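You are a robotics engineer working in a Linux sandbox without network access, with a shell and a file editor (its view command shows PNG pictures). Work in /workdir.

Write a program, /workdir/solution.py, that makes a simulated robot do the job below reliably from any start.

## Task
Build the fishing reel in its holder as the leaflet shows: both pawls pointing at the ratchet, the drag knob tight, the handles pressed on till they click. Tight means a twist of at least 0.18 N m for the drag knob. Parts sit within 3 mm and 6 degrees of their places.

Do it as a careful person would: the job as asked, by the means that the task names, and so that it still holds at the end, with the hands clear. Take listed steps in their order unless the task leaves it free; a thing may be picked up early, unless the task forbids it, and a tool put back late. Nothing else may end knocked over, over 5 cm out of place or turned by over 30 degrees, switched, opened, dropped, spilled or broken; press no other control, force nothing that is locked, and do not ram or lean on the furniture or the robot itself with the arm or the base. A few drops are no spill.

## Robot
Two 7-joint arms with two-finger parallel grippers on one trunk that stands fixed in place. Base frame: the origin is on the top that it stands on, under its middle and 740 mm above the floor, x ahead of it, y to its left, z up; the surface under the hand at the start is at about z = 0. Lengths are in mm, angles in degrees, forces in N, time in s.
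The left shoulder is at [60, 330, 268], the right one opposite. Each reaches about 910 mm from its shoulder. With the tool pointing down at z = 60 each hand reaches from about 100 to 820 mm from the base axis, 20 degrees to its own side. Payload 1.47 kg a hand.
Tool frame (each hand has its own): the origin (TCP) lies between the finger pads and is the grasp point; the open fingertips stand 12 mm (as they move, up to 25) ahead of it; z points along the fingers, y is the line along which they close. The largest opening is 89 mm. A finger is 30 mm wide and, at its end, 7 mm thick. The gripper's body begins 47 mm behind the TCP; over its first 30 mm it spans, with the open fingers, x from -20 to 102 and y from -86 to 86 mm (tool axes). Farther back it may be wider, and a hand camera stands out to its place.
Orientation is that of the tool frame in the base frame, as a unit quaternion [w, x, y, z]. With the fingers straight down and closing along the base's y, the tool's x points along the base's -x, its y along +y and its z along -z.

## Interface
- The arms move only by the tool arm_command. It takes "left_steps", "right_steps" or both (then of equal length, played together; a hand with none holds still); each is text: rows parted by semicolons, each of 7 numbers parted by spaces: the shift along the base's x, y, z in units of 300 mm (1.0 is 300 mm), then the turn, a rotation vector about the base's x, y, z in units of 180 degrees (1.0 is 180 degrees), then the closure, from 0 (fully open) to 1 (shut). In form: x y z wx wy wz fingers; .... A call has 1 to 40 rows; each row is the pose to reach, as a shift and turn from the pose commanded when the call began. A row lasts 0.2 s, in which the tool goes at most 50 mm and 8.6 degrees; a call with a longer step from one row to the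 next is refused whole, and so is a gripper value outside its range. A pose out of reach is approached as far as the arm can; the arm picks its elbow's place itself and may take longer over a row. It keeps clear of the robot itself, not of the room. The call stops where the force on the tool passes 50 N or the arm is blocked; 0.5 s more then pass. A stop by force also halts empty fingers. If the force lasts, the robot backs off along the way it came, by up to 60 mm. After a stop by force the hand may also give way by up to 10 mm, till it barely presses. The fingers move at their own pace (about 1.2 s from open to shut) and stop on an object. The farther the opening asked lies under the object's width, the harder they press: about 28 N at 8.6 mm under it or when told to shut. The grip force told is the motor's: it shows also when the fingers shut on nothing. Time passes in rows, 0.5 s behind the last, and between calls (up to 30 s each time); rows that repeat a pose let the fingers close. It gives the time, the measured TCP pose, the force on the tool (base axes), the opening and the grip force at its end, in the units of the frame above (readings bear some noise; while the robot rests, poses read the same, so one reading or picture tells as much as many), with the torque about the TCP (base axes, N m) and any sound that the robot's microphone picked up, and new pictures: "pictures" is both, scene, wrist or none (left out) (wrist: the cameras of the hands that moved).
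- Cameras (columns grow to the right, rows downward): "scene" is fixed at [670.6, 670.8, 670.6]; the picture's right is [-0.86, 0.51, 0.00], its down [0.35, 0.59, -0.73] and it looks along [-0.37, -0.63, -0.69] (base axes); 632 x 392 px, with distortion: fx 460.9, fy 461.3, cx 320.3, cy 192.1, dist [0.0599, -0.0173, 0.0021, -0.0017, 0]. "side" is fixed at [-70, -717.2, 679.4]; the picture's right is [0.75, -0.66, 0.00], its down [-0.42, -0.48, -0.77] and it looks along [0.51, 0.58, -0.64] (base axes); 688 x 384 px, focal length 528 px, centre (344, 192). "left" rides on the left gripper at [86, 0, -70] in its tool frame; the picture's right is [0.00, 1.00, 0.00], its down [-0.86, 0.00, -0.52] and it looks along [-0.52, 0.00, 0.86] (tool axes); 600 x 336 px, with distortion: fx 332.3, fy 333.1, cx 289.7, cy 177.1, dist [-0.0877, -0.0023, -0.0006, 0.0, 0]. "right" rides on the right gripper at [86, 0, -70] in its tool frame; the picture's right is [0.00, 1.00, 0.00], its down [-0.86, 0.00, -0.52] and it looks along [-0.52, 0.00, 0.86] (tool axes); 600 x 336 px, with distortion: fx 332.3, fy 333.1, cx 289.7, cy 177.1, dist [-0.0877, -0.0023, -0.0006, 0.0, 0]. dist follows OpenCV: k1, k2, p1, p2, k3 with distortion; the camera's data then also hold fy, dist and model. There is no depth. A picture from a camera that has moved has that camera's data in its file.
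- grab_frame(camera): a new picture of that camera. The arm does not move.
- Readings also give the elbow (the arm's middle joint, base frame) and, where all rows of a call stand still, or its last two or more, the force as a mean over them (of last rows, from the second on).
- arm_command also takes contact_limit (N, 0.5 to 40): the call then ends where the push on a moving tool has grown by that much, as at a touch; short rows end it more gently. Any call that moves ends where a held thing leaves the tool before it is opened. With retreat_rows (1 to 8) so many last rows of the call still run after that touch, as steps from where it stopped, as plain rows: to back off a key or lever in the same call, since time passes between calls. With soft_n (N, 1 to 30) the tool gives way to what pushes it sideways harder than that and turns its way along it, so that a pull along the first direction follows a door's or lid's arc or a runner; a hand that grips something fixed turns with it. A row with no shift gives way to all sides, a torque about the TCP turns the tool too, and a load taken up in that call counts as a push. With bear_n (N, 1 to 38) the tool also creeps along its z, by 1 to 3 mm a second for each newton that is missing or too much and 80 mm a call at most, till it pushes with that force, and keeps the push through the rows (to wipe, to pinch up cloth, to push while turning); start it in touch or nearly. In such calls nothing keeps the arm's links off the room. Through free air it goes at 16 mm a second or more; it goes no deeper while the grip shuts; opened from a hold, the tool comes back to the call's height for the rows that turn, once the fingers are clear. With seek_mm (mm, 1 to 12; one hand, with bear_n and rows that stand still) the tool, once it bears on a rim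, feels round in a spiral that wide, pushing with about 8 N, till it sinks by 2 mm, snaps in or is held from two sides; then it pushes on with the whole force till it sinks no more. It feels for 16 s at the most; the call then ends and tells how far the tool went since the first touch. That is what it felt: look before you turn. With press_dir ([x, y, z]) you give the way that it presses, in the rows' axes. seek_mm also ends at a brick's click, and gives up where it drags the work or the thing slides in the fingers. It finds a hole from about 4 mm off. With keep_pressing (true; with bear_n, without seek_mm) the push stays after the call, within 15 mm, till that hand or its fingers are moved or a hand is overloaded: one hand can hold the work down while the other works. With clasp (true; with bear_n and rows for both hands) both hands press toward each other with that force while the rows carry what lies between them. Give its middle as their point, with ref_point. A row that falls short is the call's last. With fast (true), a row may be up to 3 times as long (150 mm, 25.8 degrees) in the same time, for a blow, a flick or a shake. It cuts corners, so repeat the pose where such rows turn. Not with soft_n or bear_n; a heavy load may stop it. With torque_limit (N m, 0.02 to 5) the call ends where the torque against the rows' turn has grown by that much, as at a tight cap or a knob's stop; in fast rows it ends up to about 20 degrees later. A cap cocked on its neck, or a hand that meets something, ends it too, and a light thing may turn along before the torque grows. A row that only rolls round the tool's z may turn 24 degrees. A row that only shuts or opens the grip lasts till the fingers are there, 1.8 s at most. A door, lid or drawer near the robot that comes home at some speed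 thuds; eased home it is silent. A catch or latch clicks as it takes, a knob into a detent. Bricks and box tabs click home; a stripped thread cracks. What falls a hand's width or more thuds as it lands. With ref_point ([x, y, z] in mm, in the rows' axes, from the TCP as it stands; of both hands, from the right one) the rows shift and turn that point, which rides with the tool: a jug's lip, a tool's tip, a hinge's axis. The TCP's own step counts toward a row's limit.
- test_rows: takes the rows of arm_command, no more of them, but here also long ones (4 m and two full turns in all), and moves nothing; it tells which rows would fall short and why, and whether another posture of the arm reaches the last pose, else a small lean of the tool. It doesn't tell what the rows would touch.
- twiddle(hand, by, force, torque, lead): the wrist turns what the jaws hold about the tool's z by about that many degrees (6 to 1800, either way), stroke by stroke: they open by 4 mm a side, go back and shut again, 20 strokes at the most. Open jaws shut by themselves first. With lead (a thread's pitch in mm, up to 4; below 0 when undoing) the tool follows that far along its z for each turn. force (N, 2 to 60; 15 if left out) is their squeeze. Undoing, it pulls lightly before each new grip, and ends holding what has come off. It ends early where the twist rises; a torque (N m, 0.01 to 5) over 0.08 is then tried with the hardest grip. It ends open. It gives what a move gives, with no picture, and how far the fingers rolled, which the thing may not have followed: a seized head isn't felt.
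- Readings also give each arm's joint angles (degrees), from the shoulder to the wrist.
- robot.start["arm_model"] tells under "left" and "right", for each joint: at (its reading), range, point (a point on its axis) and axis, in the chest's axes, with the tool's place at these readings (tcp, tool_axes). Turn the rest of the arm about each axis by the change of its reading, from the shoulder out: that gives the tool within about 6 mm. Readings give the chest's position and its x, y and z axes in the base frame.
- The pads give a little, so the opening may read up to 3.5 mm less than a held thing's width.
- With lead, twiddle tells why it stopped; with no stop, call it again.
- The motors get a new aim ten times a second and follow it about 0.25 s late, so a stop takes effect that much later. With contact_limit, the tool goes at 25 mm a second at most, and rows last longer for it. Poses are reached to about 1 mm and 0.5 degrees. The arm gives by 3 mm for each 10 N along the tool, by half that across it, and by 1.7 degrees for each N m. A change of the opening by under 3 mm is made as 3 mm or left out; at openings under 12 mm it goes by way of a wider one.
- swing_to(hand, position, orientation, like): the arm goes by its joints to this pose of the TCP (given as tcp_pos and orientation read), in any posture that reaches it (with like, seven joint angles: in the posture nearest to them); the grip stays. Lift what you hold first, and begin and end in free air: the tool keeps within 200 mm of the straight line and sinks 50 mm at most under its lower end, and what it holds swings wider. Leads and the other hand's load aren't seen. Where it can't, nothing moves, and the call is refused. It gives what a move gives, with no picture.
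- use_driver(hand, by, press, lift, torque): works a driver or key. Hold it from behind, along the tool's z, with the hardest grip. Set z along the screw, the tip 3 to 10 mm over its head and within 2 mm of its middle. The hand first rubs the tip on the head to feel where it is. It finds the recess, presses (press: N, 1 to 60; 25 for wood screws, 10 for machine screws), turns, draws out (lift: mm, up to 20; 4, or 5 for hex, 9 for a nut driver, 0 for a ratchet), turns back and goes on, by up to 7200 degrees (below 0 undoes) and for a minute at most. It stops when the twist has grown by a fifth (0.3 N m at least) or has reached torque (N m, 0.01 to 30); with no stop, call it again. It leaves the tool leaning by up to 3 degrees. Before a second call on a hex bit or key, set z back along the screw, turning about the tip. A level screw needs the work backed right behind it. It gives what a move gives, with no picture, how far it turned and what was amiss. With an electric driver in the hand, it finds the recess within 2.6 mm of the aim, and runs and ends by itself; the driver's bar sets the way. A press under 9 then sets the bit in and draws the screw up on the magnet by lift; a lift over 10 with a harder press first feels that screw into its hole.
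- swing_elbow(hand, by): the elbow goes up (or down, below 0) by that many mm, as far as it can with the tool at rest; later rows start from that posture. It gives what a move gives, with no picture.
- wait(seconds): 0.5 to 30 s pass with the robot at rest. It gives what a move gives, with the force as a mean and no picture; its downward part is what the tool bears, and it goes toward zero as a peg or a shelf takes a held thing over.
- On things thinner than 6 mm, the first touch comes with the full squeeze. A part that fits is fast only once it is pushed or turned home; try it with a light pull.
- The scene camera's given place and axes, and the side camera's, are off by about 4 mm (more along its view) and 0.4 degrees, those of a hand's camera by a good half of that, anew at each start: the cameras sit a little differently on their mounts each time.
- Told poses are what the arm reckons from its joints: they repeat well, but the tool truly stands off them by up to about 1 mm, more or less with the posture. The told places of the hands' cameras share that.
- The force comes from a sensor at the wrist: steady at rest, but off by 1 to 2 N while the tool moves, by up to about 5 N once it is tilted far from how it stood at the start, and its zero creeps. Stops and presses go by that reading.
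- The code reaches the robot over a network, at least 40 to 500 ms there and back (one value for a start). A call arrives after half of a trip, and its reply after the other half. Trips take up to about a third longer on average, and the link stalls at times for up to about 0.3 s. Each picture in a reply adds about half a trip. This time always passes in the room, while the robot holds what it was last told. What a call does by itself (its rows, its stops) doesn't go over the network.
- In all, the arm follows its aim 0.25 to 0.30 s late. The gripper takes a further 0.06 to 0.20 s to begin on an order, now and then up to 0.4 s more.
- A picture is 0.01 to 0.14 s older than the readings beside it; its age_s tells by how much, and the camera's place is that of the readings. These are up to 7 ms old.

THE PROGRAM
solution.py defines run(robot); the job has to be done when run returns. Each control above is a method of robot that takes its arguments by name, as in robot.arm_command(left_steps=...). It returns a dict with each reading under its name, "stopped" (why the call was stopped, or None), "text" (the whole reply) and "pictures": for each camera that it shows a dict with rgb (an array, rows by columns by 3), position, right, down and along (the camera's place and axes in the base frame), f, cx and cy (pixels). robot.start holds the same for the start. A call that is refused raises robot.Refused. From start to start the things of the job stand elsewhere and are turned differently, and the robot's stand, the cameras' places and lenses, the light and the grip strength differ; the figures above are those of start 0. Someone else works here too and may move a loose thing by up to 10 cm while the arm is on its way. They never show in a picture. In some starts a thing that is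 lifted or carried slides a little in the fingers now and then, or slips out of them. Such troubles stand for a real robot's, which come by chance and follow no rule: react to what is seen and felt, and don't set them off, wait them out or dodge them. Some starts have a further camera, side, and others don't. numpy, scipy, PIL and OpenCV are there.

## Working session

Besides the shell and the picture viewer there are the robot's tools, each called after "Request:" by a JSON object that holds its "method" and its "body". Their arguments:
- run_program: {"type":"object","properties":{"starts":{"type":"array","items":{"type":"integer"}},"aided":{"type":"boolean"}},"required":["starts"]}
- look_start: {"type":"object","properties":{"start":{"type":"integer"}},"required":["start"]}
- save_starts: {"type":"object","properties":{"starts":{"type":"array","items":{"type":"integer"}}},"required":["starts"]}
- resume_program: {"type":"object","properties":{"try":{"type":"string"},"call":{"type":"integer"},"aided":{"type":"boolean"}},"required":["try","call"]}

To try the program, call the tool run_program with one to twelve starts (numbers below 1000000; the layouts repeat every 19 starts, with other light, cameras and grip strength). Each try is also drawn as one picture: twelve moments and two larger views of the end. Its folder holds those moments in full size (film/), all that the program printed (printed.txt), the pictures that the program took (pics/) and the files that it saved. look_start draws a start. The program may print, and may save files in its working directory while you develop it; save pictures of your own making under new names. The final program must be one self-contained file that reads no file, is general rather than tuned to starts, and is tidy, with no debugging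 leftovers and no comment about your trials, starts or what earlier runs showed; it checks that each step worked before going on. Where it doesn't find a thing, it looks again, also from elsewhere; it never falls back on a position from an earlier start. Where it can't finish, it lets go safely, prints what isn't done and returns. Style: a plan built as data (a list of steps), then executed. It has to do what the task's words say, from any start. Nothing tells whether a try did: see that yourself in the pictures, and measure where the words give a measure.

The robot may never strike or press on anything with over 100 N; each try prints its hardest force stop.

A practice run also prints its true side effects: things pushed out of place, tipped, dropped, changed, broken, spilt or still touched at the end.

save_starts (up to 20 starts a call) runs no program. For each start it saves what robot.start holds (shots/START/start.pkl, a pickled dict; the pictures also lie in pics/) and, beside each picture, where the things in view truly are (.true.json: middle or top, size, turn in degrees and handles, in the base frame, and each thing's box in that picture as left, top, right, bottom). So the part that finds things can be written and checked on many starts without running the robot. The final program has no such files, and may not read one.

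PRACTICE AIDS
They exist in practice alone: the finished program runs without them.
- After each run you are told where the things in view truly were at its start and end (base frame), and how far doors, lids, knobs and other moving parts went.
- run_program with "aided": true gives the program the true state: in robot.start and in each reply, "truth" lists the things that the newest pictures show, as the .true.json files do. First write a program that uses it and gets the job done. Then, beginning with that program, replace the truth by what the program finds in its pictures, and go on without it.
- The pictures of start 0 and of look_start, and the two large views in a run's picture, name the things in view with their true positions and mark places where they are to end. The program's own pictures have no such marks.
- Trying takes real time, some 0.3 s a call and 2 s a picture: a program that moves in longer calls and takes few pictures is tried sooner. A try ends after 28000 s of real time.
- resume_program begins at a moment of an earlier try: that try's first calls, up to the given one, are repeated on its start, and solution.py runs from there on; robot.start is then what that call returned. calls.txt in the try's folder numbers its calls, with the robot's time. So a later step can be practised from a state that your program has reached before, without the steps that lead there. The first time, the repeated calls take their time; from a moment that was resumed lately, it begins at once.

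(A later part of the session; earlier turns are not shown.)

```bash
cd /workdir && cat src/d_vision.py
```

```text
# ---------------------------------------------------------------- pictures

SIGHT_LINE = np.r_[np.arange(0.8, 20, 0.8), np.arange(20, 130, 2.0)]


class Image:
    """What views and charts share: free marks the pixels that count, foreign those that are not table."""

    BLUR = 2    # by so many pixels things show larger than they are

    def paint(self, layer, cloud, value):
        cv2.fillConvexPoly(layer, cv2.convexHull((self.project(cloud) * 16).astype(np.int32)), value, shift=4)

    def hide(self, cloud):
        """Leaves out what lies behind the convex hull of some points."""
        self.paint(self.free, cloud, 0)

    def silhouette(self, thing, grown=0):
        layer = np.zeros_like(self.free)
        for slab in thing.shape.slabs:
            self.paint(layer, apply(thing.pose, slab), 1)
        return cv2.dilate(layer, disc(grown))

    def leave_out(self, things, grown=2):
        for thing in things:
            self.free[self.silhouette(thing, grown) > 0] = 0

    def match(self, thing, reach):
        """Slides a thing by up to reach pixels to where its silhouette stands out best; returns how well, up to 1."""
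        inside = self.silhouette(thing)
        around = cv2.dilate(inside, disc(self.BLUR + 4)) - cv2.dilate(inside, disc(self.BLUR))
        if not inside.any():
            return 0.0
        x, y, w, h = cv2.boundingRect(around)
        stencil = (inside / inside.sum() - around / around.sum())[y:y + h, x:x + w].astype(np.float32)
        evidence = np.pad((self.foreign - 0.5) * self.free, reach)[y:y + h + 2 * reach, x:x + w + 2 * reach]
        _, score, _, best = cv2.minMaxLoc(cv2.matchTemplate(evidence.astype(np.float32), stencil, cv2.TM_CCORR))
        middle = thing.middle
        thing.pose = shift(*self.on_level(self.project(middle) + best - reach, middle[2]) - middle) @ thing.pose
        return score

    def search(self, kind, poses, reach):
        """A thing of the kind, slid from one of the poses to where it matches best, and how well it does."""
        tries = [Thing(kind, pose) for pose in poses]
        scores = [self.match(thing, reach) for thing in tries]
        return tries[np.argmax(scores)], max(scores)


def disc(radius):
    return cv2.getStructuringElement(cv2.MORPH_ELLIPSE, (2 * radius + 1, 2 * radius + 1))


def camera_pose(picture):
    pose = shift(*picture["position"])
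    pose[:3, :3] = Rotation.from_matrix(np.c_[picture["right"], picture["down"], picture["along"]]).as_matrix()
    return pose


class View(Image):
    """A picture from a hand's camera. camera is its told pose on the tool, mount its true pose from the told one."""

    def __init__(self, picture, camera, mount, width):
        self.image = picture["rgb"].astype(np.float32)
        self.told = camera_pose(picture)
        self.tool = self.told @ inv(camera)
        self.pose = self.told @ mount
        self.focal = np.array([picture["f"], picture.get("fy", picture["f"])])
        self.centre = np.array([picture["cx"], picture["cy"]])
        self.dist = np.array(picture.get("dist", np.zeros(5)), float)
        self.free = np.pad(np.ones(np.subtract(self.image.shape[:2], 6), np.uint8), 3)
        for cloud in finger_clouds(width):
            self.hide(apply(self.tool, cloud))
        self.levels = np.log(cv2.GaussianBlur(self.image, (0, 0), 0.7) + 6)
        self.foreign = self.unlike_table()
        self.table = np.median(self.levels[self.foreign <= self.foreign[self.free > 0].min() + 0.2], 0)

    @property
    def eye(self):
        return self.pose[:3, 3]

    def project(self, points):
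        local = (points - self.eye) @ self.pose[:3, :3]
        x, y = np.moveaxis(local[..., :2] / np.maximum(local[..., 2:], 1.0), -1, 0)
        k1, k2, p1, p2, k3 = self.dist
        r2 = np.minimum(x * x + y * y, 2.0)
        gain = 1 + r2 * (k1 + r2 * (k2 + r2 * k3))
        bent = [x * gain + 2 * p1 * x * y + p2 * (r2 + 2 * x * x), y * gain + 2 * p2 * x * y + p1 * (r2 + 2 * y * y)]
        return np.stack(bent, -1) * self.focal + self.centre

    def paint(self, layer, cloud, value):
        """Paints the part of a cloud's hull that lies in front of the camera."""
        depth = (cloud - self.eye) @ self.pose[:3, 2] - 20
        front = depth > 0
        share = depth[front, None, None] / (depth[front, None, None] - depth[~front, None])
        cuts = cloud[front, None] + share * (cloud[~front] - cloud[front, None])
        if front.any():
            super().paint(layer, np.vstack([cloud[front], cuts.reshape(-1, 3)]), value)

    def on_level(self, pixel, z):
        """The point at height z that shows at a pixel."""
        lens = np.array([[self.focal[0], 0, self.centre[0]], [0, self.focal[1], self.centre[1]], [0, 0, 1]])
        ray = self.pose[:3, :3] @ np.r_[cv2.undistortPoints(np.array([[pixel]], float), lens, self.dist).ravel(), 1]
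        return self.eye + ray * (z - self.eye[2]) / ray[2]

    def sample(self, layer, pixels):
        """A layer's values at a two-dimensional array of pixels; zero outside the picture."""
        return cv2.remap(layer, pixels.astype(np.float32), None, cv2.INTER_LINEAR)

    def unlike_table(self):
        """0 where the table shows and 1 elsewhere: in any light, only the table has R B well over G G."""
        red, green, blue = np.moveaxis(self.levels, -1, 0)
        tint = red + blue - 2 * green
        usual = max(np.percentile(tint[self.free > 0], 80), 0.25)
        nearby = cv2.morphologyEx(cv2.GaussianBlur(tint, (0, 0), 3), cv2.MORPH_CLOSE, np.ones((71, 71)))
        return np.clip((0.8 - tint / np.clip(nearby, 0.45 * usual, usual)) / 0.55, 0, 1)

    def unlike(self, before, point):
        """1 in patches round a point where the picture differs from an earlier one from nearly the same place."""
        moved = np.c_[np.eye(2), self.project(point) - before.project(point)]
        then = cv2.warpAffine(before.levels, moved, self.free.shape[::-1], borderMode=cv2.BORDER_REPLICATE)
        then += np.median(self.levels - then, (0, 1))
        change = np.clip(np.abs(self.levels - then).max(2) / 0.2 - 1, 0, 1)
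        return cv2.morphologyEx(cv2.morphologyEx(change, cv2.MORPH_OPEN, disc(2)), cv2.MORPH_CLOSE, disc(4))

    def tone(self, thing):
        """How a thing's colour stands to the table's."""
        inside = self.levels[self.silhouette(thing) * self.free > 0]
        _, green, blue = np.median(inside, 0) - self.table if len(inside) else np.zeros(3)
        return "yellow" if green - blue > 0.2 else "dark" if green < 0.25 else "pale"

    def edges(self, thing, solids):
        """The points on a thing's edges that no solids hide from this view, and their tangents, in its frame."""
        points, tangents = thing.shape.edges(apply(inv(thing.pose), self.eye))
        in_room = apply(thing.pose, points)
        seen = self.sample(self.free, self.project(in_room)[None])[0] > 0
        rays = self.eye - in_room[seen]
        rays /= norm(rays, axis=1, keepdims=True)
        march = (in_room[seen, None] + rays[:, None] * SIGHT_LINE[:, None]).reshape(-1, 3)
        hidden = np.any([other.shape.holds(apply(inv(other.pose), march)) for other in solids], 0)
        seen[seen] = ~hidden.reshape(-1, len(SIGHT_LINE)).any(1)
        return points[seen], tangents[seen]

    def across(self, points, tangents):
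        """The pixels of edge points, with the directions along and across the edge."""
        pixels = self.project(points)
        along = self.project(points + 0.1 * tangents) - pixels
        along /= norm(along, axis=1, keepdims=True) + 1e-9
        return pixels, along, along[:, ::-1] * (-1, 1)

    def snap(self, points, tangents, reach):
        """The picture's nearest edge within reach of each point: pixel, normal and strength from 0 to 1."""
        pixels, along, normal = self.across(points, tangents)
        steps = np.arange(-reach - 2, reach + 2.01, 0.5)
        line = pixels[:, None] + steps[:, None] * normal[:, None]
        profile = np.mean([self.sample(self.image, line + k * along[:, None]) for k in (-1, 0, 1)], 0)
        slope = 2 * norm(gaussian_filter1d(profile, 1.3, axis=1, order=1, mode="nearest"), axis=2)
        peak = (slope >= np.roll(slope, 1, 1)) & (slope > np.roll(slope, -1, 1)) & (np.abs(steps) <= reach)
        best = np.argmax(np.sqrt(slope * peak) * np.exp(-0.5 * (steps / (0.6 * reach)) ** 2), 1)
        best, rows = np.clip(best, 1, len(steps) - 2), np.arange(len(points))
        before, top, after = (slope[rows, best + k] for k in (-1, 0, 1))
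        offset = steps[best] + 0.5 * np.clip(0.5 * (before - after) / np.minimum(before - 2 * top + after, -1e-6), -1, 1)
        contrast = top * peak[rows, best] / (profile.mean((1, 2)) + 30)
        return pixels + offset[:, None] * normal, normal, np.clip((contrast - 0.025) / 0.09, 0, 1)


class Chart(Image):
    """The table from straight above, put together from views: a cell is foreign if none shows table there."""

    BLUR = 0
    CELL = 2.5
    CORNER = np.array([-100.0, -640.0])

    def __init__(self, views):
        cells = np.stack(np.meshgrid(np.arange(360), np.arange(512)), -1)
        points = np.dstack([self.CORNER + self.CELL * cells, np.full(cells.shape[:2], 3.0)])
        self.foreign = np.ones(cells.shape[:2], np.float32)
        self.free = np.zeros(cells.shape[:2], np.uint8)
        for view in views:
            pixels = view.project(points)
            seen = view.sample(view.free * 255, pixels) == 255
            shown = view.sample(cv2.dilate(view.foreign, disc(1)), pixels)
            self.foreign[seen] = np.minimum(self.foreign, shown)[seen]
            self.free[seen] = 1
        plain = cv2.morphologyEx(self.free * (self.foreign < 0.2), cv2.MORPH_OPEN, disc(4))
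        _, labels, stats, _ = cv2.connectedComponentsWithStats(plain, connectivity=4)
        self.bare = (labels == 1 + stats[1:, cv2.CC_STAT_AREA].argmax()).astype(np.uint8)
        self.table = cv2.convexHull(cv2.findNonZero(self.bare))
        self.far_edge = self.on_level(self.table[:, 0].max(0), 0)[0]

    def project(self, points):
        return (points[..., :2] - self.CORNER) / self.CELL

    def on_level(self, cell, z):
        return np.r_[self.CORNER + self.CELL * np.asarray(cell), z]

    def specks(self):
        """The middles of patches on the table that are as small as a small part."""
        _, _, stats, middles = cv2.connectedComponentsWithStats(self.free * (self.foreign > 0.5))
        return [self.on_level(middle, 0) for (*_, w, h, area), middle in zip(stats[1:], middles[1:])
                if area * self.CELL ** 2 > 70 and max(w, h) * self.CELL < 80
                and cv2.pointPolygonTest(self.table, tuple(middle), True) > 2]


def finger_clouds(width):
    """Corners of boxes round the fingers and their links, in the tool frame."""
    tip, half = fingertip(width), width / 2
    boxes = [(16, -0.5, 8.5, tip + 0.3, tip - 60), (12, 0, 15, tip - 13, tip - 60), (16, 0, 25, tip - 44, tip - 70)]
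    return [np.array([(x, side * (half + y), z) for x in (-reach, reach) for y in ys for z in (z0, z1)])
            for side in (-1, 1) for reach, *ys, z0, z1 in boxes]


def fit(views, group, leeway, fixed=(), axes=np.eye(4), reaches=(5, 3, 2, 1.5, 1.5), mount=False):
    """Moves a group of things as one till their edges lie on those in the pictures; returns the share that does.

    leeway is the spread of three shifts and three turns along the axes, about the first thing's middle.
    Fixed things only hide others. With mount, the camera's seat on the hand is fitted too.
    """
    starts, eyes = [thing.pose for thing in group], [view.pose for view in views]
    pivot = shift(*group[0].middle - axes[:3, 3]) @ axes
    leeway = np.r_[leeway, np.repeat([3, 0.3], 3) * mount]
    active = np.flatnonzero(leeway)
    state = np.zeros(12)

    def misses(values):
        for thing, start in zip(group, starts):
            thing.pose = pivot @ nudge(values[:6]) @ inv(pivot) @ start
        for view, eye in zip(views, eyes):
            view.pose = eye @ nudge(values[6:])
        return np.concatenate([np.sum((view.project(apply(thing.pose, points)) - pixels) * normals, 1)
                               for view, thing, points, pixels, normals, _ in matches])

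    for reach in reaches:
        matches = []
        for view in views:
            for thing in group:
                points, tangents = view.edges(thing, {*group, *fixed})
                if len(points):
                    found = view.snap(apply(thing.pose, points), tangents @ thing.pose[:3, :3].T, reach)
                    matches.append((view, thing, points, *found))
        if not matches:
            return 0.0
        strength = np.concatenate([match[5] for match in matches])
        miss = misses(state)
        J = np.array([(misses(state + 0.01 * np.eye(12)[i]) - miss) / 0.01 for i in active]).T
        prior, step = leeway[active] ** -2.0, np.zeros(len(active))
        for _ in range(8):
            weight = strength / (1 + ((miss + J @ step) / (0.25 * reach)) ** 2)
            step = np.linalg.solve(J.T @ (J * weight[:, None]) + np.diag(prior),
                                   -J.T @ (weight * miss) - prior * state[active])
        state[active] += step
        met = strength * np.exp(-0.5 * (misses(state) / 0.7) ** 2)
    return met.sum() / max(len(met), 20)


def settle(views, thing, fixed=(), reaches=(5, 3, 2, 1.5, 1.5), slant=4):
    """Fits a thing at rest: on something level, unless it leans already."""
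    slant *= abs(thing.lean) > 3
    turns = 10 if thing.kind.period or thing.lie else 0
    return fit(views, [thing], (3, 3, slant / 3, slant, slant, turns), fixed, reaches=reaches)


def leaning_poses(thing):
    """The poses of a thing with one side or another propped up."""
    for way in range(0, 360, 60):
        tipped = Thing(thing.kind, shift(*thing.middle) @ turn(*polar(16, way)) @ shift(*-thing.middle) @ thing.pose)
        yield shift(z=thing.bottom - tipped.bottom) @ tipped.pose


def recognise(views, point, kinds, dropped, fixed):
    """The thing of one of the kinds that rests near a point, or None. What was dropped may lie or lean in any way."""
    def score(thing, **options):
        return (settle(views, thing, fixed, **options) * views[0].match(Thing(thing.kind, thing.pose), 0)
                * (1 if thing.kind.tone in ("", views[0].tone(thing)) else 0.65))

    covers = {}
    for kind in kinds:
        for rests in kind.rests(kind in dropped or kind is HANDLE):
            things = [Thing(kind, shift(*point) @ rest) for rest in rests]
            found = {thing: views[0].match(thing, int(20 + kind.shape.radius / 2)) for thing in things}
            covers.update(sorted(found.items(), key=lambda item: -item[1])[:24])
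    least = max(max(covers.values()) - 0.15, 0.35)
    scores = {thing: score(thing) for thing, cover in covers.items() if cover > least}
    for thing in sorted([thing for thing in scores if thing.kind in dropped], key=scores.get)[-2:]:
        for pose in leaning_poses(thing):
            other = Thing(thing.kind, pose)
            scores[other] = score(other, reaches=(7, 5, 4, 3, 2, 1.5, 1.5), slant=9) - 0.07
    note("recognise", point, ranking(scores, list(scores.values())), least)
    return max(scores, key=scores.get) if scores and max(scores.values()) > 0.34 else None
```

```bash
cd /workdir && cat src/f_job.py
```

```text
# ---------------------------------------------------------------- finding and moving parts

SURVEY = [(450, 300, 0, -31), (340, 430, 90, -31), (310, 330, 0, -10), (210, 120, -20, -31), (330, 40, -90, -31)]
CALIBRATION = [(240, -70, 0), (240, 100, 0), (360, 100, -31), (240, 10, -31), (240, 10, 8)]
SPARE = 8       # by so much the fingers stand wider than a part before they take it and after they let go


@dataclass
class Way:
    """How a part is carried: the tool's pose on it, the pose that it is to get, and the postures over both ends."""
    arm: Arm
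    part: Thing
    grasp: np.ndarray
    goal: np.ndarray
    start: np.ndarray
    end: np.ndarray


def facing(part):
    """The heading from a part's bottom to its top if it lies on its side, and else that of its x axis."""
    axis = part.pose[:, 2 if 45 < tilt_of(part.pose) < 135 else 0]
    return np.degrees(np.arctan2(axis[1], axis[0]))


def leaning(point, head, lean, width):
    """The leaning tool with the low corners of its fingertips at a point's height, a little past it."""
    side = np.sign(lean)
    past = side * 85 / max(abs(lean), 6)
    return flat(*point, head) @ pointing((past, 0, 0), 0, lean) @ shift(-15 * side, 0, -fingertip(width))


def grasps(part, dropped, leans=(0,)):
    """Tool poses on a part, in its own frame: across its axis, and straight down or at other leans."""
    kind = part.kind
    if part.lie:
        point = np.r_[part.middle[:2], part.bottom + 2]
        return [inv(part.pose) @ leaning(point, facing(part) + part.lie.head + head, lean, part.width)
                for head in (0, 180) for lean in leans]
    heads, tips = kind.heads, max(kind.tips, 0.7) if kind in dropped else kind.tips
    if any(leans) and kind.round_from:
        heads, tips = range(0, 360, 15), kind.round_from
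    return [leaning((0, 0, tips), head, lean, kind.width) for head in heads for lean in leans]


def grasps_to_turn(part):
    """Tool poses on a lying part that lean far enough to turn it toward upright with the fingers clear of the table."""
    point, tip = apply(part.pose, (0, 0, part.lie.reach)), fingertip(part.width)
    heads = np.arange(180, 540, max(part.kind.period, 30)) if part.lie.tilt == 180 else [180]
    holds = [inv(part.pose) @ pointing(point, facing(part) + head, -lean)
             @ shift(max(15 - (point[2] - part.bottom - 1.8) / np.sin(np.radians(lean)), 0), 0, -tip)
             for head in heads for lean in (58, 50, 65)]
    return [grasp for grasp in holds if apply(turned_on(part, grasp) @ grasp, (15, 0, tip))[2] > 1]


def turned_on(part, grasp):
    """The pose over the origin in which a lying part is let go, once the hand has leant over with it."""
    return part.shape.resting(part.pose @ grasp @ turn(y=part.lie.then - tilt_of(part.pose)) @ inv(grasp))


class Bench:
    """The two arms at the table: they find parts and carry them about."""

    def __init__(self, robot):
        self.robot = robot
        self.readings = dict(robot.start)
        self.room = Room()
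        self.arms = [Arm(robot, side, self.readings, self.room) for side in ("left", "right")]
        self.arms[0].other, self.arms[1].other = self.arms[::-1]
        self.surveys = 0

    def busy_first(self):
        return sorted(self.arms, key=lambda arm: arm.idle)

    def survey(self):
        """Looks over the whole table, each time from somewhat different places, and notes what lies there."""
        room, views = self.room, []
        aside = 20 * np.sin(2.0 * self.surveys)
        self.surveys += 1
        for arm in self.busy_first():
            arm.rise()
            arm.grip(FULL_WIDTH)
            for x, y, head, lean in SURVEY:
                arm.go(pointing((x + abs(aside), (y + aside) * arm.outward, 330), (head + aside) * arm.outward, lean))
                views.append(arm.look())
                views[-1].leave_out(room.body + room.reel[1:])
        chart = room.chart = Chart(views)

        def search(kind, yaws, near=(350, 0), reach=620):
            thing, score = chart.search(kind, [flat(*near, 0, yaw) for yaw in yaws], int(reach / chart.CELL))
            note("chart", kind.name, thing.pose[:2, 3], yaw_of(thing.pose), score)
            if score < 0.45:
                return []
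            chart.leave_out([thing], 3)
            return [thing]

        room.furniture = room.furniture or (search(LEAFLET, range(-24, 25, 2), (620, 0), 300)
                                            + [Thing(WALL, shift(chart.far_edge))])
        room.reel = room.reel or search(HOLDER, range(-20, 21, 2))
        chart.leave_out(room.furniture + room.reel, 3)
        fitted = [thing.kind for thing in room.reel]
        room.loose = []
        room.glimpsed = [thing for kind in (FRAME, SPOOL, BOARD) if kind not in fitted
                         for thing in search(kind, [0] if kind is SPOOL else range(0, kind.period, 6))]
        room.glimpsed += [Thing(STRANGER, shift(*speck)) for speck in chart.specks()
                          if speck[0] > -20 and abs(speck[1]) < 560]
        note("specks", [thing.pose[:2, 3] for thing in room.glimpsed], chart.far_edge)

    def view_of(self, point, distance, heads=range(0, 360, 30), leans=(-10, -31, 10, 28), arms=None):
        """A view of a point, by whichever hand gets there more easily; None if neither does."""
        tools = [eyeing(point, distance, head, lean) for lean in leans for head in heads]
        options = []
        for arm in arms or self.arms:
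            joints, costs = arm.postures(tools, FULL_WIDTH)
            costs += 40 * (np.arange(len(tools)) // len(heads)) + 30 * arm.idle + norm(point - arm.chain.shoulder) / 10
            options += zip(costs, [arm] * len(tools), tools, joints)
        for cost, arm, tool, joints in sorted(options, key=lambda option: option[0])[:4]:
            if cost < np.inf:
                arm.rise()
                arm.grip(FULL_WIDTH)
                try:
                    arm.go(tool, joints)
                except NoWay:
                    continue
                return arm.look()
        return None

    def view_reel(self, arm=None):
        """A view of the reel from over its middle, with the reel brought to where that shows it, and the arm used."""
        holder, arm = self.room.reel[0], arm or self.busy_first()[0]
        view = self.view_of(apply(holder.pose, (0, 0, 40)), 215, [yaw_of(holder.pose)], [-12], [arm])
        if not view:
            raise NoWay("the reel cannot be looked at")
        self.sight_reel(view, self.room.expected)
        return view, arm

    def sight_reel(self, view, guests=(), play=0.5):
        """Brings the reel to where a view shows it: first with its holder, then alone, since it has play in there."""
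        reel = self.room.reel
        share = fit([view], reel, (1.5, 1.5, 0.5, 0, 0, 0.5), guests)
        note("reel", reel[0], share)
        if reel[1:]:
            inner = fit([view], reel[1:], play * np.array([1, 1, 0, 0, 0, 4]), [reel[0], *guests], reaches=(4, 3, 2, 1.5))
            note("frame", inv(reel[0].pose) @ reel[1].pose, inner)
        if share < 0.2:
            raise Trouble("the reel does not look as it should")

    def last(self, kind):
        return next(thing for thing in reversed(self.room.reel) if thing.kind is kind)

    def identify(self, view, point, kinds):
        """The thing near a point, or None. What may have been dropped is looked at from the side as well."""
        room = self.room
        found = recognise([view], point, kinds, room.dropped, room.reel)
        if found and found.kind in room.dropped and (abs(found.lean) > 3 or found.kind is not HANDLE):
            aside = self.view_of(found.middle, 130 + 2 * found.shape.radius, leans=(20, 28, 10))
            if aside:
                found = recognise([view, aside], point, [found.kind], room.dropped, room.reel) or found
        return found

    def inspect(self, glimpse):
        """Takes a close look at something glimpsed, and at small things that show well round it."""
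        room = self.room
        view = self.view_of(glimpse.middle, 240, leans=np.roll((-10, -31, 10, 28), 2 - 2 * self.surveys))
        near = [glimpse]
        if view:
            view.leave_out([thing for thing in room.things if thing.kind not in (STRANGER, WALL) and thing is not glimpse])
            near += [thing for thing in room.glimpsed if thing.kind is STRANGER and thing is not glimpse
                     and norm(view.project(thing.middle) - view.centre) < 130
                     and view.free[view.silhouette(thing, 4) > 0].all()]
        for thing in near:
            found = view and self.identify(view, thing.middle * (1, 1, 0), ALIKE[thing.kind])
            if found or thing is glimpse:
                room.glimpsed.remove(thing)
                if found or not view or view.foreign[view.silhouette(thing) > 0].sum() > 100:
                    room.loose.append(found or Thing(STRANGER, thing.pose))
            if found and found.kind is not BOARD:
                view.leave_out([found])
            elif found:
                for peg in PEGS:
                    washers = [Thing(kind, found.pose @ peg) for kind in (CORK, BRASS)]
                    scores = [settle([view], washer) for washer in washers]
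                    note("peg", scores)
                    if max(scores) > 0.35:
                        room.loose.append(washers[np.argmax(scores)])

    def search_anew(self, kind):
        """Looks for a part on the reel and its holder, if one was dropped, and else all over the table."""
        stray = kind in self.room.dropped and self.stray_on_reel(kind)
        if stray:
            self.room.loose.insert(0, stray)
        else:
            self.survey()

    def stray_on_reel(self, kind):
        """The part that lies where the reel looks most unlike it did, or None."""
        before, arm = self.room.before[kind]
        view, _ = self.view_reel(arm)
        view.leave_out([thing for thing in self.room.reel if thing.kind is kind])
        view.foreign = view.unlike(before, self.room.reel[-1].middle) * view.free * view.silhouette(self.room.reel[0], 60)
        _, _, stats, middles = cv2.connectedComponentsWithStats((view.foreign > 0.5).astype(np.uint8))
        for label in np.argsort(-stats[:, cv2.CC_STAT_AREA])[1:4]:
            for thing in reversed(self.room.reel):
                point = view.on_level(middles[label], thing.pose[2, 3] + thing.kind.floor + 6) - (0, 0, 6)
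                if thing.kind.floor and thing.gap(point - (0, 0, 1)) < 6 and stats[label, cv2.CC_STAT_AREA] > 120:
                    stray = self.identify(view, point, [kind])
                    if stray:
                        return stray
        return None

    def find(self, kind):
        """A loose part of that kind."""
        room = self.room
        hints = [kind] + [BOARD] * (kind in (CORK, BRASS)) + [hint for hint in ALIKE if kind in ALIKE[hint]]
        for again in range(3):
            if again:
                self.search_anew(kind)
            while True:
                for thing in room.loose:
                    if thing.kind is kind:
                        return thing
                glimpses = [thing for thing in room.glimpsed if thing.kind in hints]
                if not glimpses:
                    break
                self.inspect(min(glimpses, key=lambda thing: (hints.index(thing.kind), norm(thing.middle - (300, 0, 0)))))
        raise Trouble(f"no {kind.name} is to be seen")

    def way(self, part, holds, goals_for):
        """The easiest way to bring a part, with one of the grasps, to one of the goals for that grasp; or None."""
        width = part.width + SPARE
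        options = []
        for arm in self.arms if holds else ():
            starts, costs = arm.postures([part.pose @ grasp for grasp in holds], width, [part])
            costs += norm(part.middle - arm.chain.shoulder) / 5
            pairs = []
            for rank, i in enumerate(np.argsort(costs)):
                if costs[i] < np.inf and (rank < 4 or len(pairs) < 200):
                    pairs += [(i, goal) for goal in goals_for(holds[i])]
            if pairs:
                ends, more = arm.postures([goal @ holds[i] for i, goal in pairs], width, [part])
                options += [(costs[i] + cost + abs(end[6] - starts[i, 6]) / 20, Way(arm, part, holds[i], goal, starts[i], end))
                            for (i, goal), end, cost in zip(pairs, ends, more) if cost < np.inf]
        return min(options, key=lambda option: option[0])[1] if options else None

    def way_for(self, part, goals):
        """The way to one of the goals if the part stands upright, and else to a free spot where it is righted."""
        holds = grasps_to_turn(part) if part.lie else grasps(part, self.room.dropped)
        if tilt_of(part.pose) < 3:
            return self.way(part, holds, lambda grasp: goals)
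        places = [flat(*spot, yaw) for spot in self.room.free_spots(part.middle, part) for yaw in range(0, 360, 30)]
        return self.way(part, holds, lambda grasp: np.reshape(places, (-1, 4, 4))
                        @ (turned_on(part, grasp) if part.lie else part.at_rest))

    def fetch(self, kind, goals):
        """Takes a part that can go to one of the goals; it is stood up or put somewhere handier first if need be."""
        for _ in range(6):
            part = self.find(kind)
            way = self.way_for(part, goals)
            ready = way and tilt_of(part.pose) < 3
            way = way or self.way_aside(part, goals)
            self.pick(way)
            if ready:
                return way
            self.set_down(way)
        raise Trouble(f"the {kind.name} could not be made ready")

    def way_aside(self, part, goals):
        """A way to a free spot from which the part can be taken further."""
        lies, rest = part.pose, part.at_rest
        places = []
        for spot in self.room.free_spots((part.middle + self.room.reel[0].middle) / 2, part)[:3]:
            for yaw in range(0, 360, 45):
                part.pose = flat(*spot, yaw) @ rest
                places += [part.pose] if self.way_for(part, goals[::3]) else []
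        part.pose = lies
        for leans in ((0,), (0, -15, 15), (-25, 25, -35, 35, -50)):
            way = self.way(part, grasps(part, self.room.dropped, leans), lambda grasp: places)
            if way:
                return way
        self.room.loose.remove(part)
        for arm in self.arms:
            arm.refused.clear()
        raise Trouble(f"the {part.kind.name} is out of reach")

    def pick(self, way):
        """Takes a part, aiming by the camera on the way down."""
        arm, part, room = way.arm, way.part, self.room
        arm.rise()
        arm.grip(part.width + SPARE)
        arm.go(part.pose @ way.grasp, way.start)
        room.loose.remove(part)
        for height in (40, 6):
            share = settle([arm.look()], part, room.reel, (7, 5, 3, 2, 1.5, 1.5))
            note("pick look", part, share)
            if share < (0.28 if part.kind in room.dropped else 0.36):
                raise Trouble(f"the {part.kind.name} is no longer where it was")
            if arm.slide(shift(z=height) @ part.pose @ way.grasp, 5, contact_limit=4):
                raise Trouble(f"the fingers met something over the {part.kind.name}")
        arm.slide(part.pose @ way.grasp, 1.5, contact_limit=3)
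        short = norm((inv(arm.tool) @ part.pose @ way.grasp)[:3, 3])
        if short > 2.5:
            raise Trouble(f"the fingers met something beside the {part.kind.name}")
        arm.grip(0)
        note("gripped", arm.read("width"), short, arm.read("ft_force"))
        if abs(arm.read("width") - part.width) > 2.5:
            arm.grip(max(part.width, arm.read("width")) + SPARE)
            room.dropped.add(part.kind)
            raise Trouble(f"the {part.kind.name} is not in the fingers as it should be")
        in_hand = inv(arm.tool) @ part.pose
        arm.load, arm.in_hand = part, shift(y=-apply(in_hand, part.shape.middle)[1]) @ in_hand
        arm.taken_as, arm.snapped = Thing(part.kind, part.pose), False
        room.chart.bare[room.chart.silhouette(part, 3) > 0] = 1
        arm.rise()
        self.watch_load(arm, arm.look())

    def watch_load(self, arm, view):
        """Notes how the part sits in the fingers now: nearly as before, unless it has clearly slid or turned."""
        part, turns = arm.load, bool(arm.load.kind.period)
        slid = Thing(part.kind, part.pose)
        share = fit([view], [part], (0.7, 0.5, 0.2, 0, 0, 2 * turns), self.room.reel, view.tool, (3, 2, 1.5, 1.5))
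        better = fit([view], [slid], (1, 0.5, 2, 0.3, 3, 5 * turns), self.room.reel, view.tool, (9, 7, 5, 3, 2, 1.5, 1.5))
        note("load", part, share, better, *[np.r_[(inv(view.tool) @ p.pose - arm.in_hand)[:3, 3], rotvec(inv(view.tool) @ p.pose @ inv(arm.in_hand))[1:]].round(1) for p in (part, slid)])
        if better > share + 0.08:
            part.pose = slid.pose
        arm.in_hand = inv(view.tool) @ part.pose

    def set_down(self, way):
        """Puts the part that is held on the table, if the spot is still bare."""
        arm, part, room = way.arm, way.part, self.room
        arm.go(way.goal @ way.grasp, way.end)
        view = arm.look()
        self.watch_load(arm, view)
        view.leave_out([part], 5)
        spot = shift(*apply(way.goal, part.shape.middle)[:2])
        patch = Thing(Kind("patch", Shape(Turned([(part.shape.radius + 18, 0), (part.shape.radius + 18, 1)]))), spot)
        cover = cv2.morphologyEx(view.silhouette(patch) * view.free * (view.foreign > 0.7), cv2.MORPH_OPEN, disc(4))
        if cover.any():
            room.glimpsed.append(Thing(STRANGER, shift(*view.on_level(np.argwhere(cover).mean(0)[::-1], 0))))
            raise Trouble(f"something lies where the {part.kind.name} was to be put down")
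        for height, pace in ((5, 5), (-3, 1)):
            if arm.slide(shift(z=height) @ way.goal @ inv(arm.in_hand), pace, contact_limit=2.5):
                break
        note("set down", part, (part.pose @ inv(way.goal))[2, 3])
        room.glimpsed.append(Thing(STRANGER, spot) if part.kind in SMALL else part)
        self.let_go(arm)

    def let_go(self, arm, spare=SPARE):
        arm.load = None
        arm.grip(arm.read("width") + spare)
        arm.rise()

    def put_away(self, arm, anywhere):
        """Lays the part that is held down as it lay before: on a free spot, or else gently on what is under the hand."""
        part, grasp = arm.load, inv(arm.in_hand)
        goals = [flat(*spot, yaw) @ arm.taken_as.at_rest
                 for spot in self.room.free_spots(part.middle, part) for yaw in range(0, 360, 45)]
        if goals and not anywhere:
            ends, costs = arm.postures([goal @ grasp for goal in goals], arm.taken_as.width + SPARE)
            costs += [norm(goal[:2, 3] - part.middle[:2]) / 10 for goal in goals]
            if costs.min() < np.inf:
                self.set_down(Way(arm, part, grasp, goals[costs.argmin()], None, ends[costs.argmin()]))
                return
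        arm.slide(shift(z=-part.bottom - 3) @ arm.aim, 3, contact_limit=2.5)
        self.room.fallen = part.kind
        self.let_go(arm)
```

```bash
cd /workdir && cat src/g_plan.py src/z_dev.py dev/stress.py dev/build.sh
```

```text
# ---------------------------------------------------------------- the steps

class Survey:
    """Finds the holder and the parts."""

    def __str__(self):
        return "look over the table"

    def do(self, bench):
        for arm in bench.arms:
            arm.slide(shift(z=max(350 - arm.aim[2, 3], 0)) @ arm.aim, 40)
        bench.survey()
        if not bench.room.reel:
            raise Trouble("the holder is not to be seen")


class Calibrate:
    """Finds how each camera sits on its hand, from views of the holder."""

    def __str__(self):
        return "measure the cameras on the holder"

    def do(self, bench):
        holder, = bench.room.reel
        top = apply(holder.pose, (0, 0, 16))
        for arm in bench.busy_first():
            views = [bench.view_of(top, distance, [(head - 20) * arm.outward], [lean], [arm])
                     for distance, head, lean in CALIBRATION]
            views = [view for view in views if view]
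            share = len(views) > 2 and fit(views, [holder], (5, 5, 0.1, 0, 0, 3), mount=True,
                                           reaches=(12, 9, 6, 4, 3, 2, 1.5, 1.5))
            note("calibrated", arm.side, len(views), share, holder, views[0].told, views[0].pose)
            if share < 0.35:
                raise Trouble("the holder does not look as it should")
            arm.mount = inv(views[0].told) @ views[0].pose
        bench.room.portrait = bench.view_reel()


PROBES = [(0, 0), (0, 0), *polar(1.0, np.array([0, 180, 90, 270])), *polar(2.0, np.arange(0, 360, 45))]


@dataclass
class Put:
    """Puts a part on its seat, which is given in the frame of the part that bears it."""
    kind: Kind
    on: Kind
    seat: np.ndarray
    lead_in: float          # how far over the seat the part begins to go on
    slack: float = 1.5      # how far over the seat it may stay
    turns_free: bool = True

    def __str__(self):
        return f"put the {self.kind.name} on the {self.on.name}"

    def do(self, bench):
        room, base = bench.room, bench.last(self.on)
        room.before.setdefault(self.kind, room.portrait)
        if room.fallen and self.sits(bench, base, self.seat):
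            return
        if room.fallen:
            room.dropped.add(self.kind)
            bench.search_anew(self.kind)
            room.fallen = None
        yaws = range(0, 360, 15 if self.turns_free else self.kind.period)
        way = bench.fetch(self.kind, [base.pose @ self.seat @ turn(z=yaw) for yaw in yaws])
        arm, seat = way.arm, inv(base.pose) @ way.goal
        arm.go(way.goal @ way.grasp, way.end)
        bench.watch_load(arm, arm.look())
        self.lower(bench, arm, base, seat)
        room.fallen = self.kind
        bench.let_go(arm, 6)
        if not self.sits(bench, base, seat):
            raise Trouble(f"the {self.kind.name} does not sit as it should")

    def lower(self, bench, arm, base, seat):
        """Aims by the camera and lowers gently; where the part is held up, tries a little to each side."""
        def tool_at(height, probe=(0, 0)):
            return shift(*arm.aim[:2, :2] @ probe, height) @ base.pose @ seat @ inv(arm.in_hand)

        height = self.lead_in + 6
        for number, probe in enumerate(PROBES):
            on_its_way = height < self.lead_in - 2
            if not on_its_way:
                arm.slide(tool_at(height), 5, contact_limit=4)
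                if number < 2:
                    view = arm.look()
                    bench.sight_reel(view, [arm.load], 0.5 if number else 0.03)
                    bench.watch_load(arm, view)
            probe = np.multiply(probe, 0.5 if on_its_way else 1)
            arm.slide(tool_at(height - (2 if number == 0 else 0), probe), 2, contact_limit=4)
            for level, pace in ((self.lead_in - 14, 1.2), (3, 3), (-2.5, 1.2)):
                if 0 < level < height or level < -2:
                    if arm.slide(tool_at(level, probe), pace, contact_limit=min(3 + 2 * number * on_its_way, 12)):
                        break
            height = (inv(base.pose @ seat) @ arm.load.pose)[2, 3]
            note("lowered", self.kind.name, number, probe, height, self.lead_in, arm.read("ft_force"), (inv(base.pose @ seat) @ arm.load.pose)[:2, 3])
            if height < self.slack:
                return
            height += 1 if height < self.lead_in - 3 else 3
        raise Trouble(f"the {self.kind.name} does not go on")

    def sits(self, bench, base, seat):
        """Looks whether a part sits there as it should. If it is askew it counts as loose, and if it is absent as fallen."""
        room, kind = bench.room, self.kind
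        room.expected = [Thing(kind, base.pose @ seat)]
        view, arm = bench.view_reel()
        room.expected = []
        goal = base.pose @ seat
        tries = [Thing(kind, goal @ turn(z=yaw)) for yaw in kind.yaws(30)]
        shares = np.array([fit([view], [thing], (0.5, 0.5, 1, 0, 0, 8 * bool(kind.period)), room.reel) for thing in tries])
        shares[1:] -= 0 if self.turns_free else 0.06
        part = tries[shares.argmax()]
        error = inv(goal) @ part.pose
        note("check", part, shares.max(), error[:3, 3], yaw_of(error), shares)
        if shares.max() < 0.42:
            return False
        room.fallen = None
        if norm(error[:2, 3]) > 2 or error[2, 3] > self.slack + 1 or (not self.turns_free and abs(yaw_of(error)) > 3):
            room.loose.insert(0, part)
            return False
        part.pose = goal @ flat(*error[:2, 3], 0, yaw_of(error))
        room.reel.append(part)
        room.portrait = view, arm
        return True


@dataclass
class Recheck:
    """Makes sure that a part that is about to be covered still sits as it should, and else puts it on anew."""
    put: Put

    def __str__(self):
        return f"check the {self.put.kind.name} once more"

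    def do(self, bench):
        room, seat = bench.room, (bench.last(self.put.on).pose @ self.put.seat)[:3, 3]
        for part in [thing for thing in room.reel if thing.kind is self.put.kind and norm(thing.pose[:3, 3] - seat) < 5]:
            room.reel.remove(part)
            room.fallen = part.kind
        self.put.do(bench)


@dataclass
class Tighten:
    """Screws the knob down, stroke by stroke, till it takes the twist."""
    torque: float
    seat: float             # the height on the frame at which the knob comes to bear
    pitch: float = 1.25
    stroke: float = 225

    def __str__(self):
        return "tighten the drag knob"

    def do(self, bench):
        arm, knob, frame = bench.busy_first()[0], bench.last(KNOB), bench.last(FRAME)
        axis = apply(frame.pose, (0, 0, self.seat + 4 + fingertip(KNOB.width)))
        first = arm.chain.azimuth(axis) + self.stroke / 2
        start = pointing(axis, first + wrap(yaw_of(knob.pose) - first, KNOB.period))
        arm.grip(KNOB.width + 12)
        arm.go(start)
        if arm.slide(start, 4, contact_limit=4):
            raise Trouble("the fingers met something beside the drag knob")
        tight = False
        for _ in range(20):
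            tight = self.turn_once(arm, start)
            if tight:
                arm.rows((0, 0, 0), (0, 0, 3), 2)
                break
            arm.grip(KNOB.width + 12)
            back = self.turned(arm, start)
            arm.rows(start[:3, 3] - arm.aim[:3, 3], (0, 0, back), max(np.ceil(back / 23), 1))
        bench.let_go(arm, 12)
        if not tight:
            raise Trouble("the drag knob does not get tight")
        knob.pose = flat(*apply(frame.pose, (0, 0, self.seat)), heading_of(arm.aim))
        view, _ = bench.room.portrait = bench.view_reel()
        seen = Thing(KNOB, knob.pose)
        share = fit([view], [seen], (0.3, 0.3, 3, 0, 0, 8), [thing for thing in bench.room.reel if thing is not knob])
        note("knob", share, (inv(frame.pose) @ seen.pose)[:3, 3])
        if share < 0.36 or seen.bottom - knob.bottom > 2.8:
            raise Trouble("the drag knob is stuck short of the washer")
        fit([view], [bench.last(SPOOL)], (0, 0, 0, 0, 0, 10), bench.room.reel, reaches=(9, 7, 5, 3, 2, 1.5))

    @staticmethod
    def turned(arm, start):
        return (heading_of(start) - heading_of(arm.aim) + 30) % 360 - 30

    def turn_once(self, arm, start):
        """Grips the knob and turns it by one stroke, in small steps while it resists; returns whether it is tight."""
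        zero = arm.read("wrist_torque")[2]
        arm.grip(0)
        wary = 0
        while self.turned(arm, start) < self.stroke - 3:
            angle = 3 if wary > 0 else self.stroke - self.turned(arm, start)
            stopped = arm.rows((0, 0, -angle / 360 * self.pitch), (0, 0, -angle), max(np.ceil(angle / 15), 2),
                               torque_limit=0.3 if wary > 0 else 0.07)
            twist = abs(arm.read("wrist_torque")[2] - zero)
            note("turn", self.turned(arm, start), twist, bool(stopped), arm.read("wrist_torque")[2], arm.read("ft_force"))
            if twist >= self.torque:
                return True
            wary = 8 if stopped or twist > 0.08 else wary - 1
        return False


@dataclass
class Press:
    """Presses the handle that was put on last till it clicks: with shut fingertips that give way to the sides."""
    most: float = 38

    def __str__(self):
        return "press the handle home"

    def do(self, bench):
        arm, handle = bench.busy_first()[0], bench.last(HANDLE)
        top = apply(handle.pose, (0, 0, HANDLE.shape.height + fingertip(0)))
        outward = yaw_of(bench.last(SPOOL).pose)
        tools = [pointing(top, outward + head) for head in (0, 180)]
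        joints, costs = arm.postures(tools, 0, [handle])
        arm.grip(0)
        arm.go(tools[costs.argmin()], joints[costs.argmin()])
        arm.slide(shift(z=5) @ tools[costs.argmin()], 5, contact_limit=4)
        zero = arm.read("ft_force")
        for number in range(45):
            *aside, push = arm.read("ft_force") - zero
            note("press", arm.tool[2, 3] - top[2], push, aside, arm.snapped)
            if arm.snapped or arm.tool[2, 3] < top[2] - 8:
                break
            wiggle = polar(3, 100 * number) * (push > 18)
            if arm.rows((*0.45 * (aside - wiggle) * (push > 2), -1.8 * (push < self.most)), (0, 0, 0), 2):
                break
        arm.rise()
        if not arm.snapped:
            raise Trouble("the handle did not click")


class Clear:
    """Takes the empty hands well away from the reel."""

    def __str__(self):
        return "take the hands clear"

    def do(self, bench):
        for arm in bench.busy_first():
            arm.park()


FIRST_PAWL = Put(PAWL, on=FRAME, seat=flat(32.4, 0, 4, 180), lead_in=14, turns_free=False)
SECOND_PAWL = Put(PAWL, on=FRAME, seat=flat(-32.4, 0, 4, 0), lead_in=14, turns_free=False)
PLAN = [
    Survey(),
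    Calibrate(),
    Put(FRAME, on=HOLDER, seat=flat(0, 0, 16, -90), lead_in=8, turns_free=False),
    Put(RATCHET, on=FRAME, seat=flat(0, 0, 4), lead_in=69),
    FIRST_PAWL,
    SECOND_PAWL,
    Put(CORK, on=FRAME, seat=flat(0, 0, 17), lead_in=56),
    Recheck(FIRST_PAWL),
    Recheck(SECOND_PAWL),
    Put(SPOOL, on=FRAME, seat=flat(0, 0, 22), lead_in=51, turns_free=False),
    Put(BRASS, on=FRAME, seat=flat(0, 0, 57), lead_in=16),
    Put(KNOB, on=FRAME, seat=flat(0, 0, 69), lead_in=4, slack=2),
    Tighten(torque=0.25, seat=61),
    Put(HANDLE, on=SPOOL, seat=flat(40, 0, 25), lead_in=12, slack=4),
    Press(),
    Put(HANDLE, on=SPOOL, seat=flat(-40, 0, 25), lead_in=12, slack=4),
    Press(),
    Clear(),
]
ATTEMPTS = 8


def carry_out(step, bench):
    """Tries a step till it works, each time with empty hands; returns whether it did."""
    for arm in bench.arms:
        arm.refused.clear()
    for left in range(ATTEMPTS, 0, -1):
        try:
            note("STEP", step, ATTEMPTS - left)
            for arm in bench.arms:
                arm.rise()
                if arm.load:
                    bench.put_away(arm, anywhere=left <= 2 and isinstance(step, Clear))
            step.do(bench)
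            return True
        except Exception as trouble:
            note(*[] if isinstance(trouble, Trouble) else [traceback.format_exc()]) if not isinstance(trouble, Trouble) else 0
            print(f"{step}: {trouble}")
    return False


def run(robot):
    bench = Bench(robot)
    for number, step in enumerate(PLAN):
        if not carry_out(step, bench):
            carry_out(Clear(), bench)
            print("Not done:", "; ".join(map(str, PLAN[number:])))
            return
    print("The reel is built.")


import pickle, time, traceback, builtins
np.set_printoptions(suppress=True, precision=2, linewidth=250)
_LOG = open("log.txt", "w"); _SH = []; _ST = {}
def _f(a):
    if isinstance(a, Thing): return a.kind.name + _f(a.pose)
    if isinstance(a, np.ndarray) and a.shape == (4, 4): return "[%.2f %.2f %.2f y%.1f t%.1f]" % (*a[:3, 3], yaw_of(a), tilt_of(a))
    if isinstance(a, (float, np.floating)): return "%.2f" % a
    if isinstance(a, (list, tuple)): return "[" + " ".join(map(_f, a)) + "]"
    return str(a)
def note(*a):
    _LOG.write("%6.1f #%d c%d " % (_ST["r"]["clock"], len(_SH) - 1, _ST["n"]) + " ".join(map(_f, a)) + "\n"); _LOG.flush()
def ranking(tries, scores):
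    out = {}; tries = list(tries)
    for t, s in sorted(zip(tries, scores), key=lambda p: -p[1]):
        out.setdefault((t.kind.name, t.lie, abs(t.lean) > 3, int(np.sign(t.pose[:2, 2] @ tries[int(np.argmax(scores))].pose[:2, 2]))), (t, s))
    return list(out.values())[:4]
def print(*a):
    note("PRINT", *a); _ST.setdefault("out", []).append(" ".join(map(str, a))[:110])
_look, _take, _init = Arm.look, Arm.take_reply, Bench.__init__
_View = View.__init__
def _view2(self, picture, *a):
    _ST["pic"] = picture; _View(self, picture, *a)
View.__init__ = _view2
def _look2(self):
    v = _look(self); _ST["n"] += 1; r = self.readings; s = self.side
    _SH.append(dict(side=s, pic=_ST["pic"], camera=self.camera, p=r[s + "_tcp_pos"], q=r[s + "_orientation"], w=r[s + "_width"], J=r[s + "_joint angles"], mount=self.mount, clock=r["clock"],
                    load=self.load and (self.load.kind.name, self.load.pose), things=[(t.kind.name, t.pose) for t in self.room.things], reel=[(t.kind.name, t.pose) for t in self.room.reel]))
    return v
def _take2(self, reply):
    _ST["n"] += 1; _ST["r"] = reply
    extra = {k: v for k, v in reply.items() if not k.startswith(("left", "right", "chest", "stopped", "head")) and k not in ("text", "clock", "pictures", "truth", "stopped")}
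    if extra or (reply["stopped"] and "as was asked" not in reply["stopped"] and "amount asked" not in reply["stopped"]): note("reply", self.side, reply["stopped"], extra, reply[self.side + "_tcp_pos"])
    return _take(self, reply)
Arm.look, Arm.take_reply = _look2, _take2
_run = run
def run(robot):
    _ST.update(r=robot.start, n=0)
    try: _run(robot)
    except Exception:
        note(traceback.format_exc()); print(traceback.format_exc()[-105:])
    finally:
        pickle.dump(_SH, open("shots.pkl", "wb")); builtins.print("\n".join(_ST.get("out", [])[-5:]))


# practice only: lets parts fall on purpose
_RNG = np.random.default_rng(); _ARM = {"u": None, "n": {}}
_pick, _swing, _lower = Bench.pick, Arm.swing, Put.lower
def _pick2(self, way):
    _pick(self, way); k = way.part.kind.name; _ARM["u"] = None
    if _ARM["n"].get(k, 0) < QUOTA.get(k, 0) and _RNG.random() < CHANCE:
        _ARM["u"] = _RNG.choice([_RNG.uniform(.1, 1), _RNG.uniform(.8, 1), 2], p=[.5, .35, .15])
def _drop(arm, way):
    k = arm.load.kind.name; _ARM["n"][k] = _ARM["n"].get(k, 0) + 1; _ARM["u"] = None
    note("DROP", k, arm.load.middle, way)
    arm.opening = arm.read("width") + 8; load, arm.load = arm.load, None
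    arm.rows(way, (0, 0, 0), 3); arm.grip(0); arm.load = load; arm.take_reply(arm.readings)
def _swing2(self, joints, pose=None, splits=3):
    u = _ARM["u"]
    if self.load and u is not None and u <= 1 and pose is not None:
        s = self.read("joint angles"); T = self.chain.forward(np.array([s + max(u - .12, 0) * (joints - s), s + u * (joints - s)]))[0]
        _swing(self, s + max(u - .12, 0) * (joints - s), None, 1); d = (T[1] - T[0])[:3, 3]
        _drop(self, d * min(1, 70 / (norm(d) + 1e-6)))
    _swing(self, joints, pose, splits)
def _lower2(self, bench, arm, base, seat):
    if _ARM["u"] == 2: _drop(arm, np.array([0, 0, -2.]))
    _lower(self, bench, arm, base, seat)
Bench.pick, Arm.swing, Put.lower = _pick2, _swing2, _lower2
#!/bin/bash
cd /workdir
if [ "$1" = final ]; then cat src/[a-y]_*.py | grep -v '^ *note(' > solution.py; else cat src/[a-z]_*.py > solution.py; fi
if [ "$1" = stress ]; then cat dev/stress.py >> solution.py; echo "$2" >> solution.py; fi
python3 -m py_compile solution.py && wc -l solution.py
```

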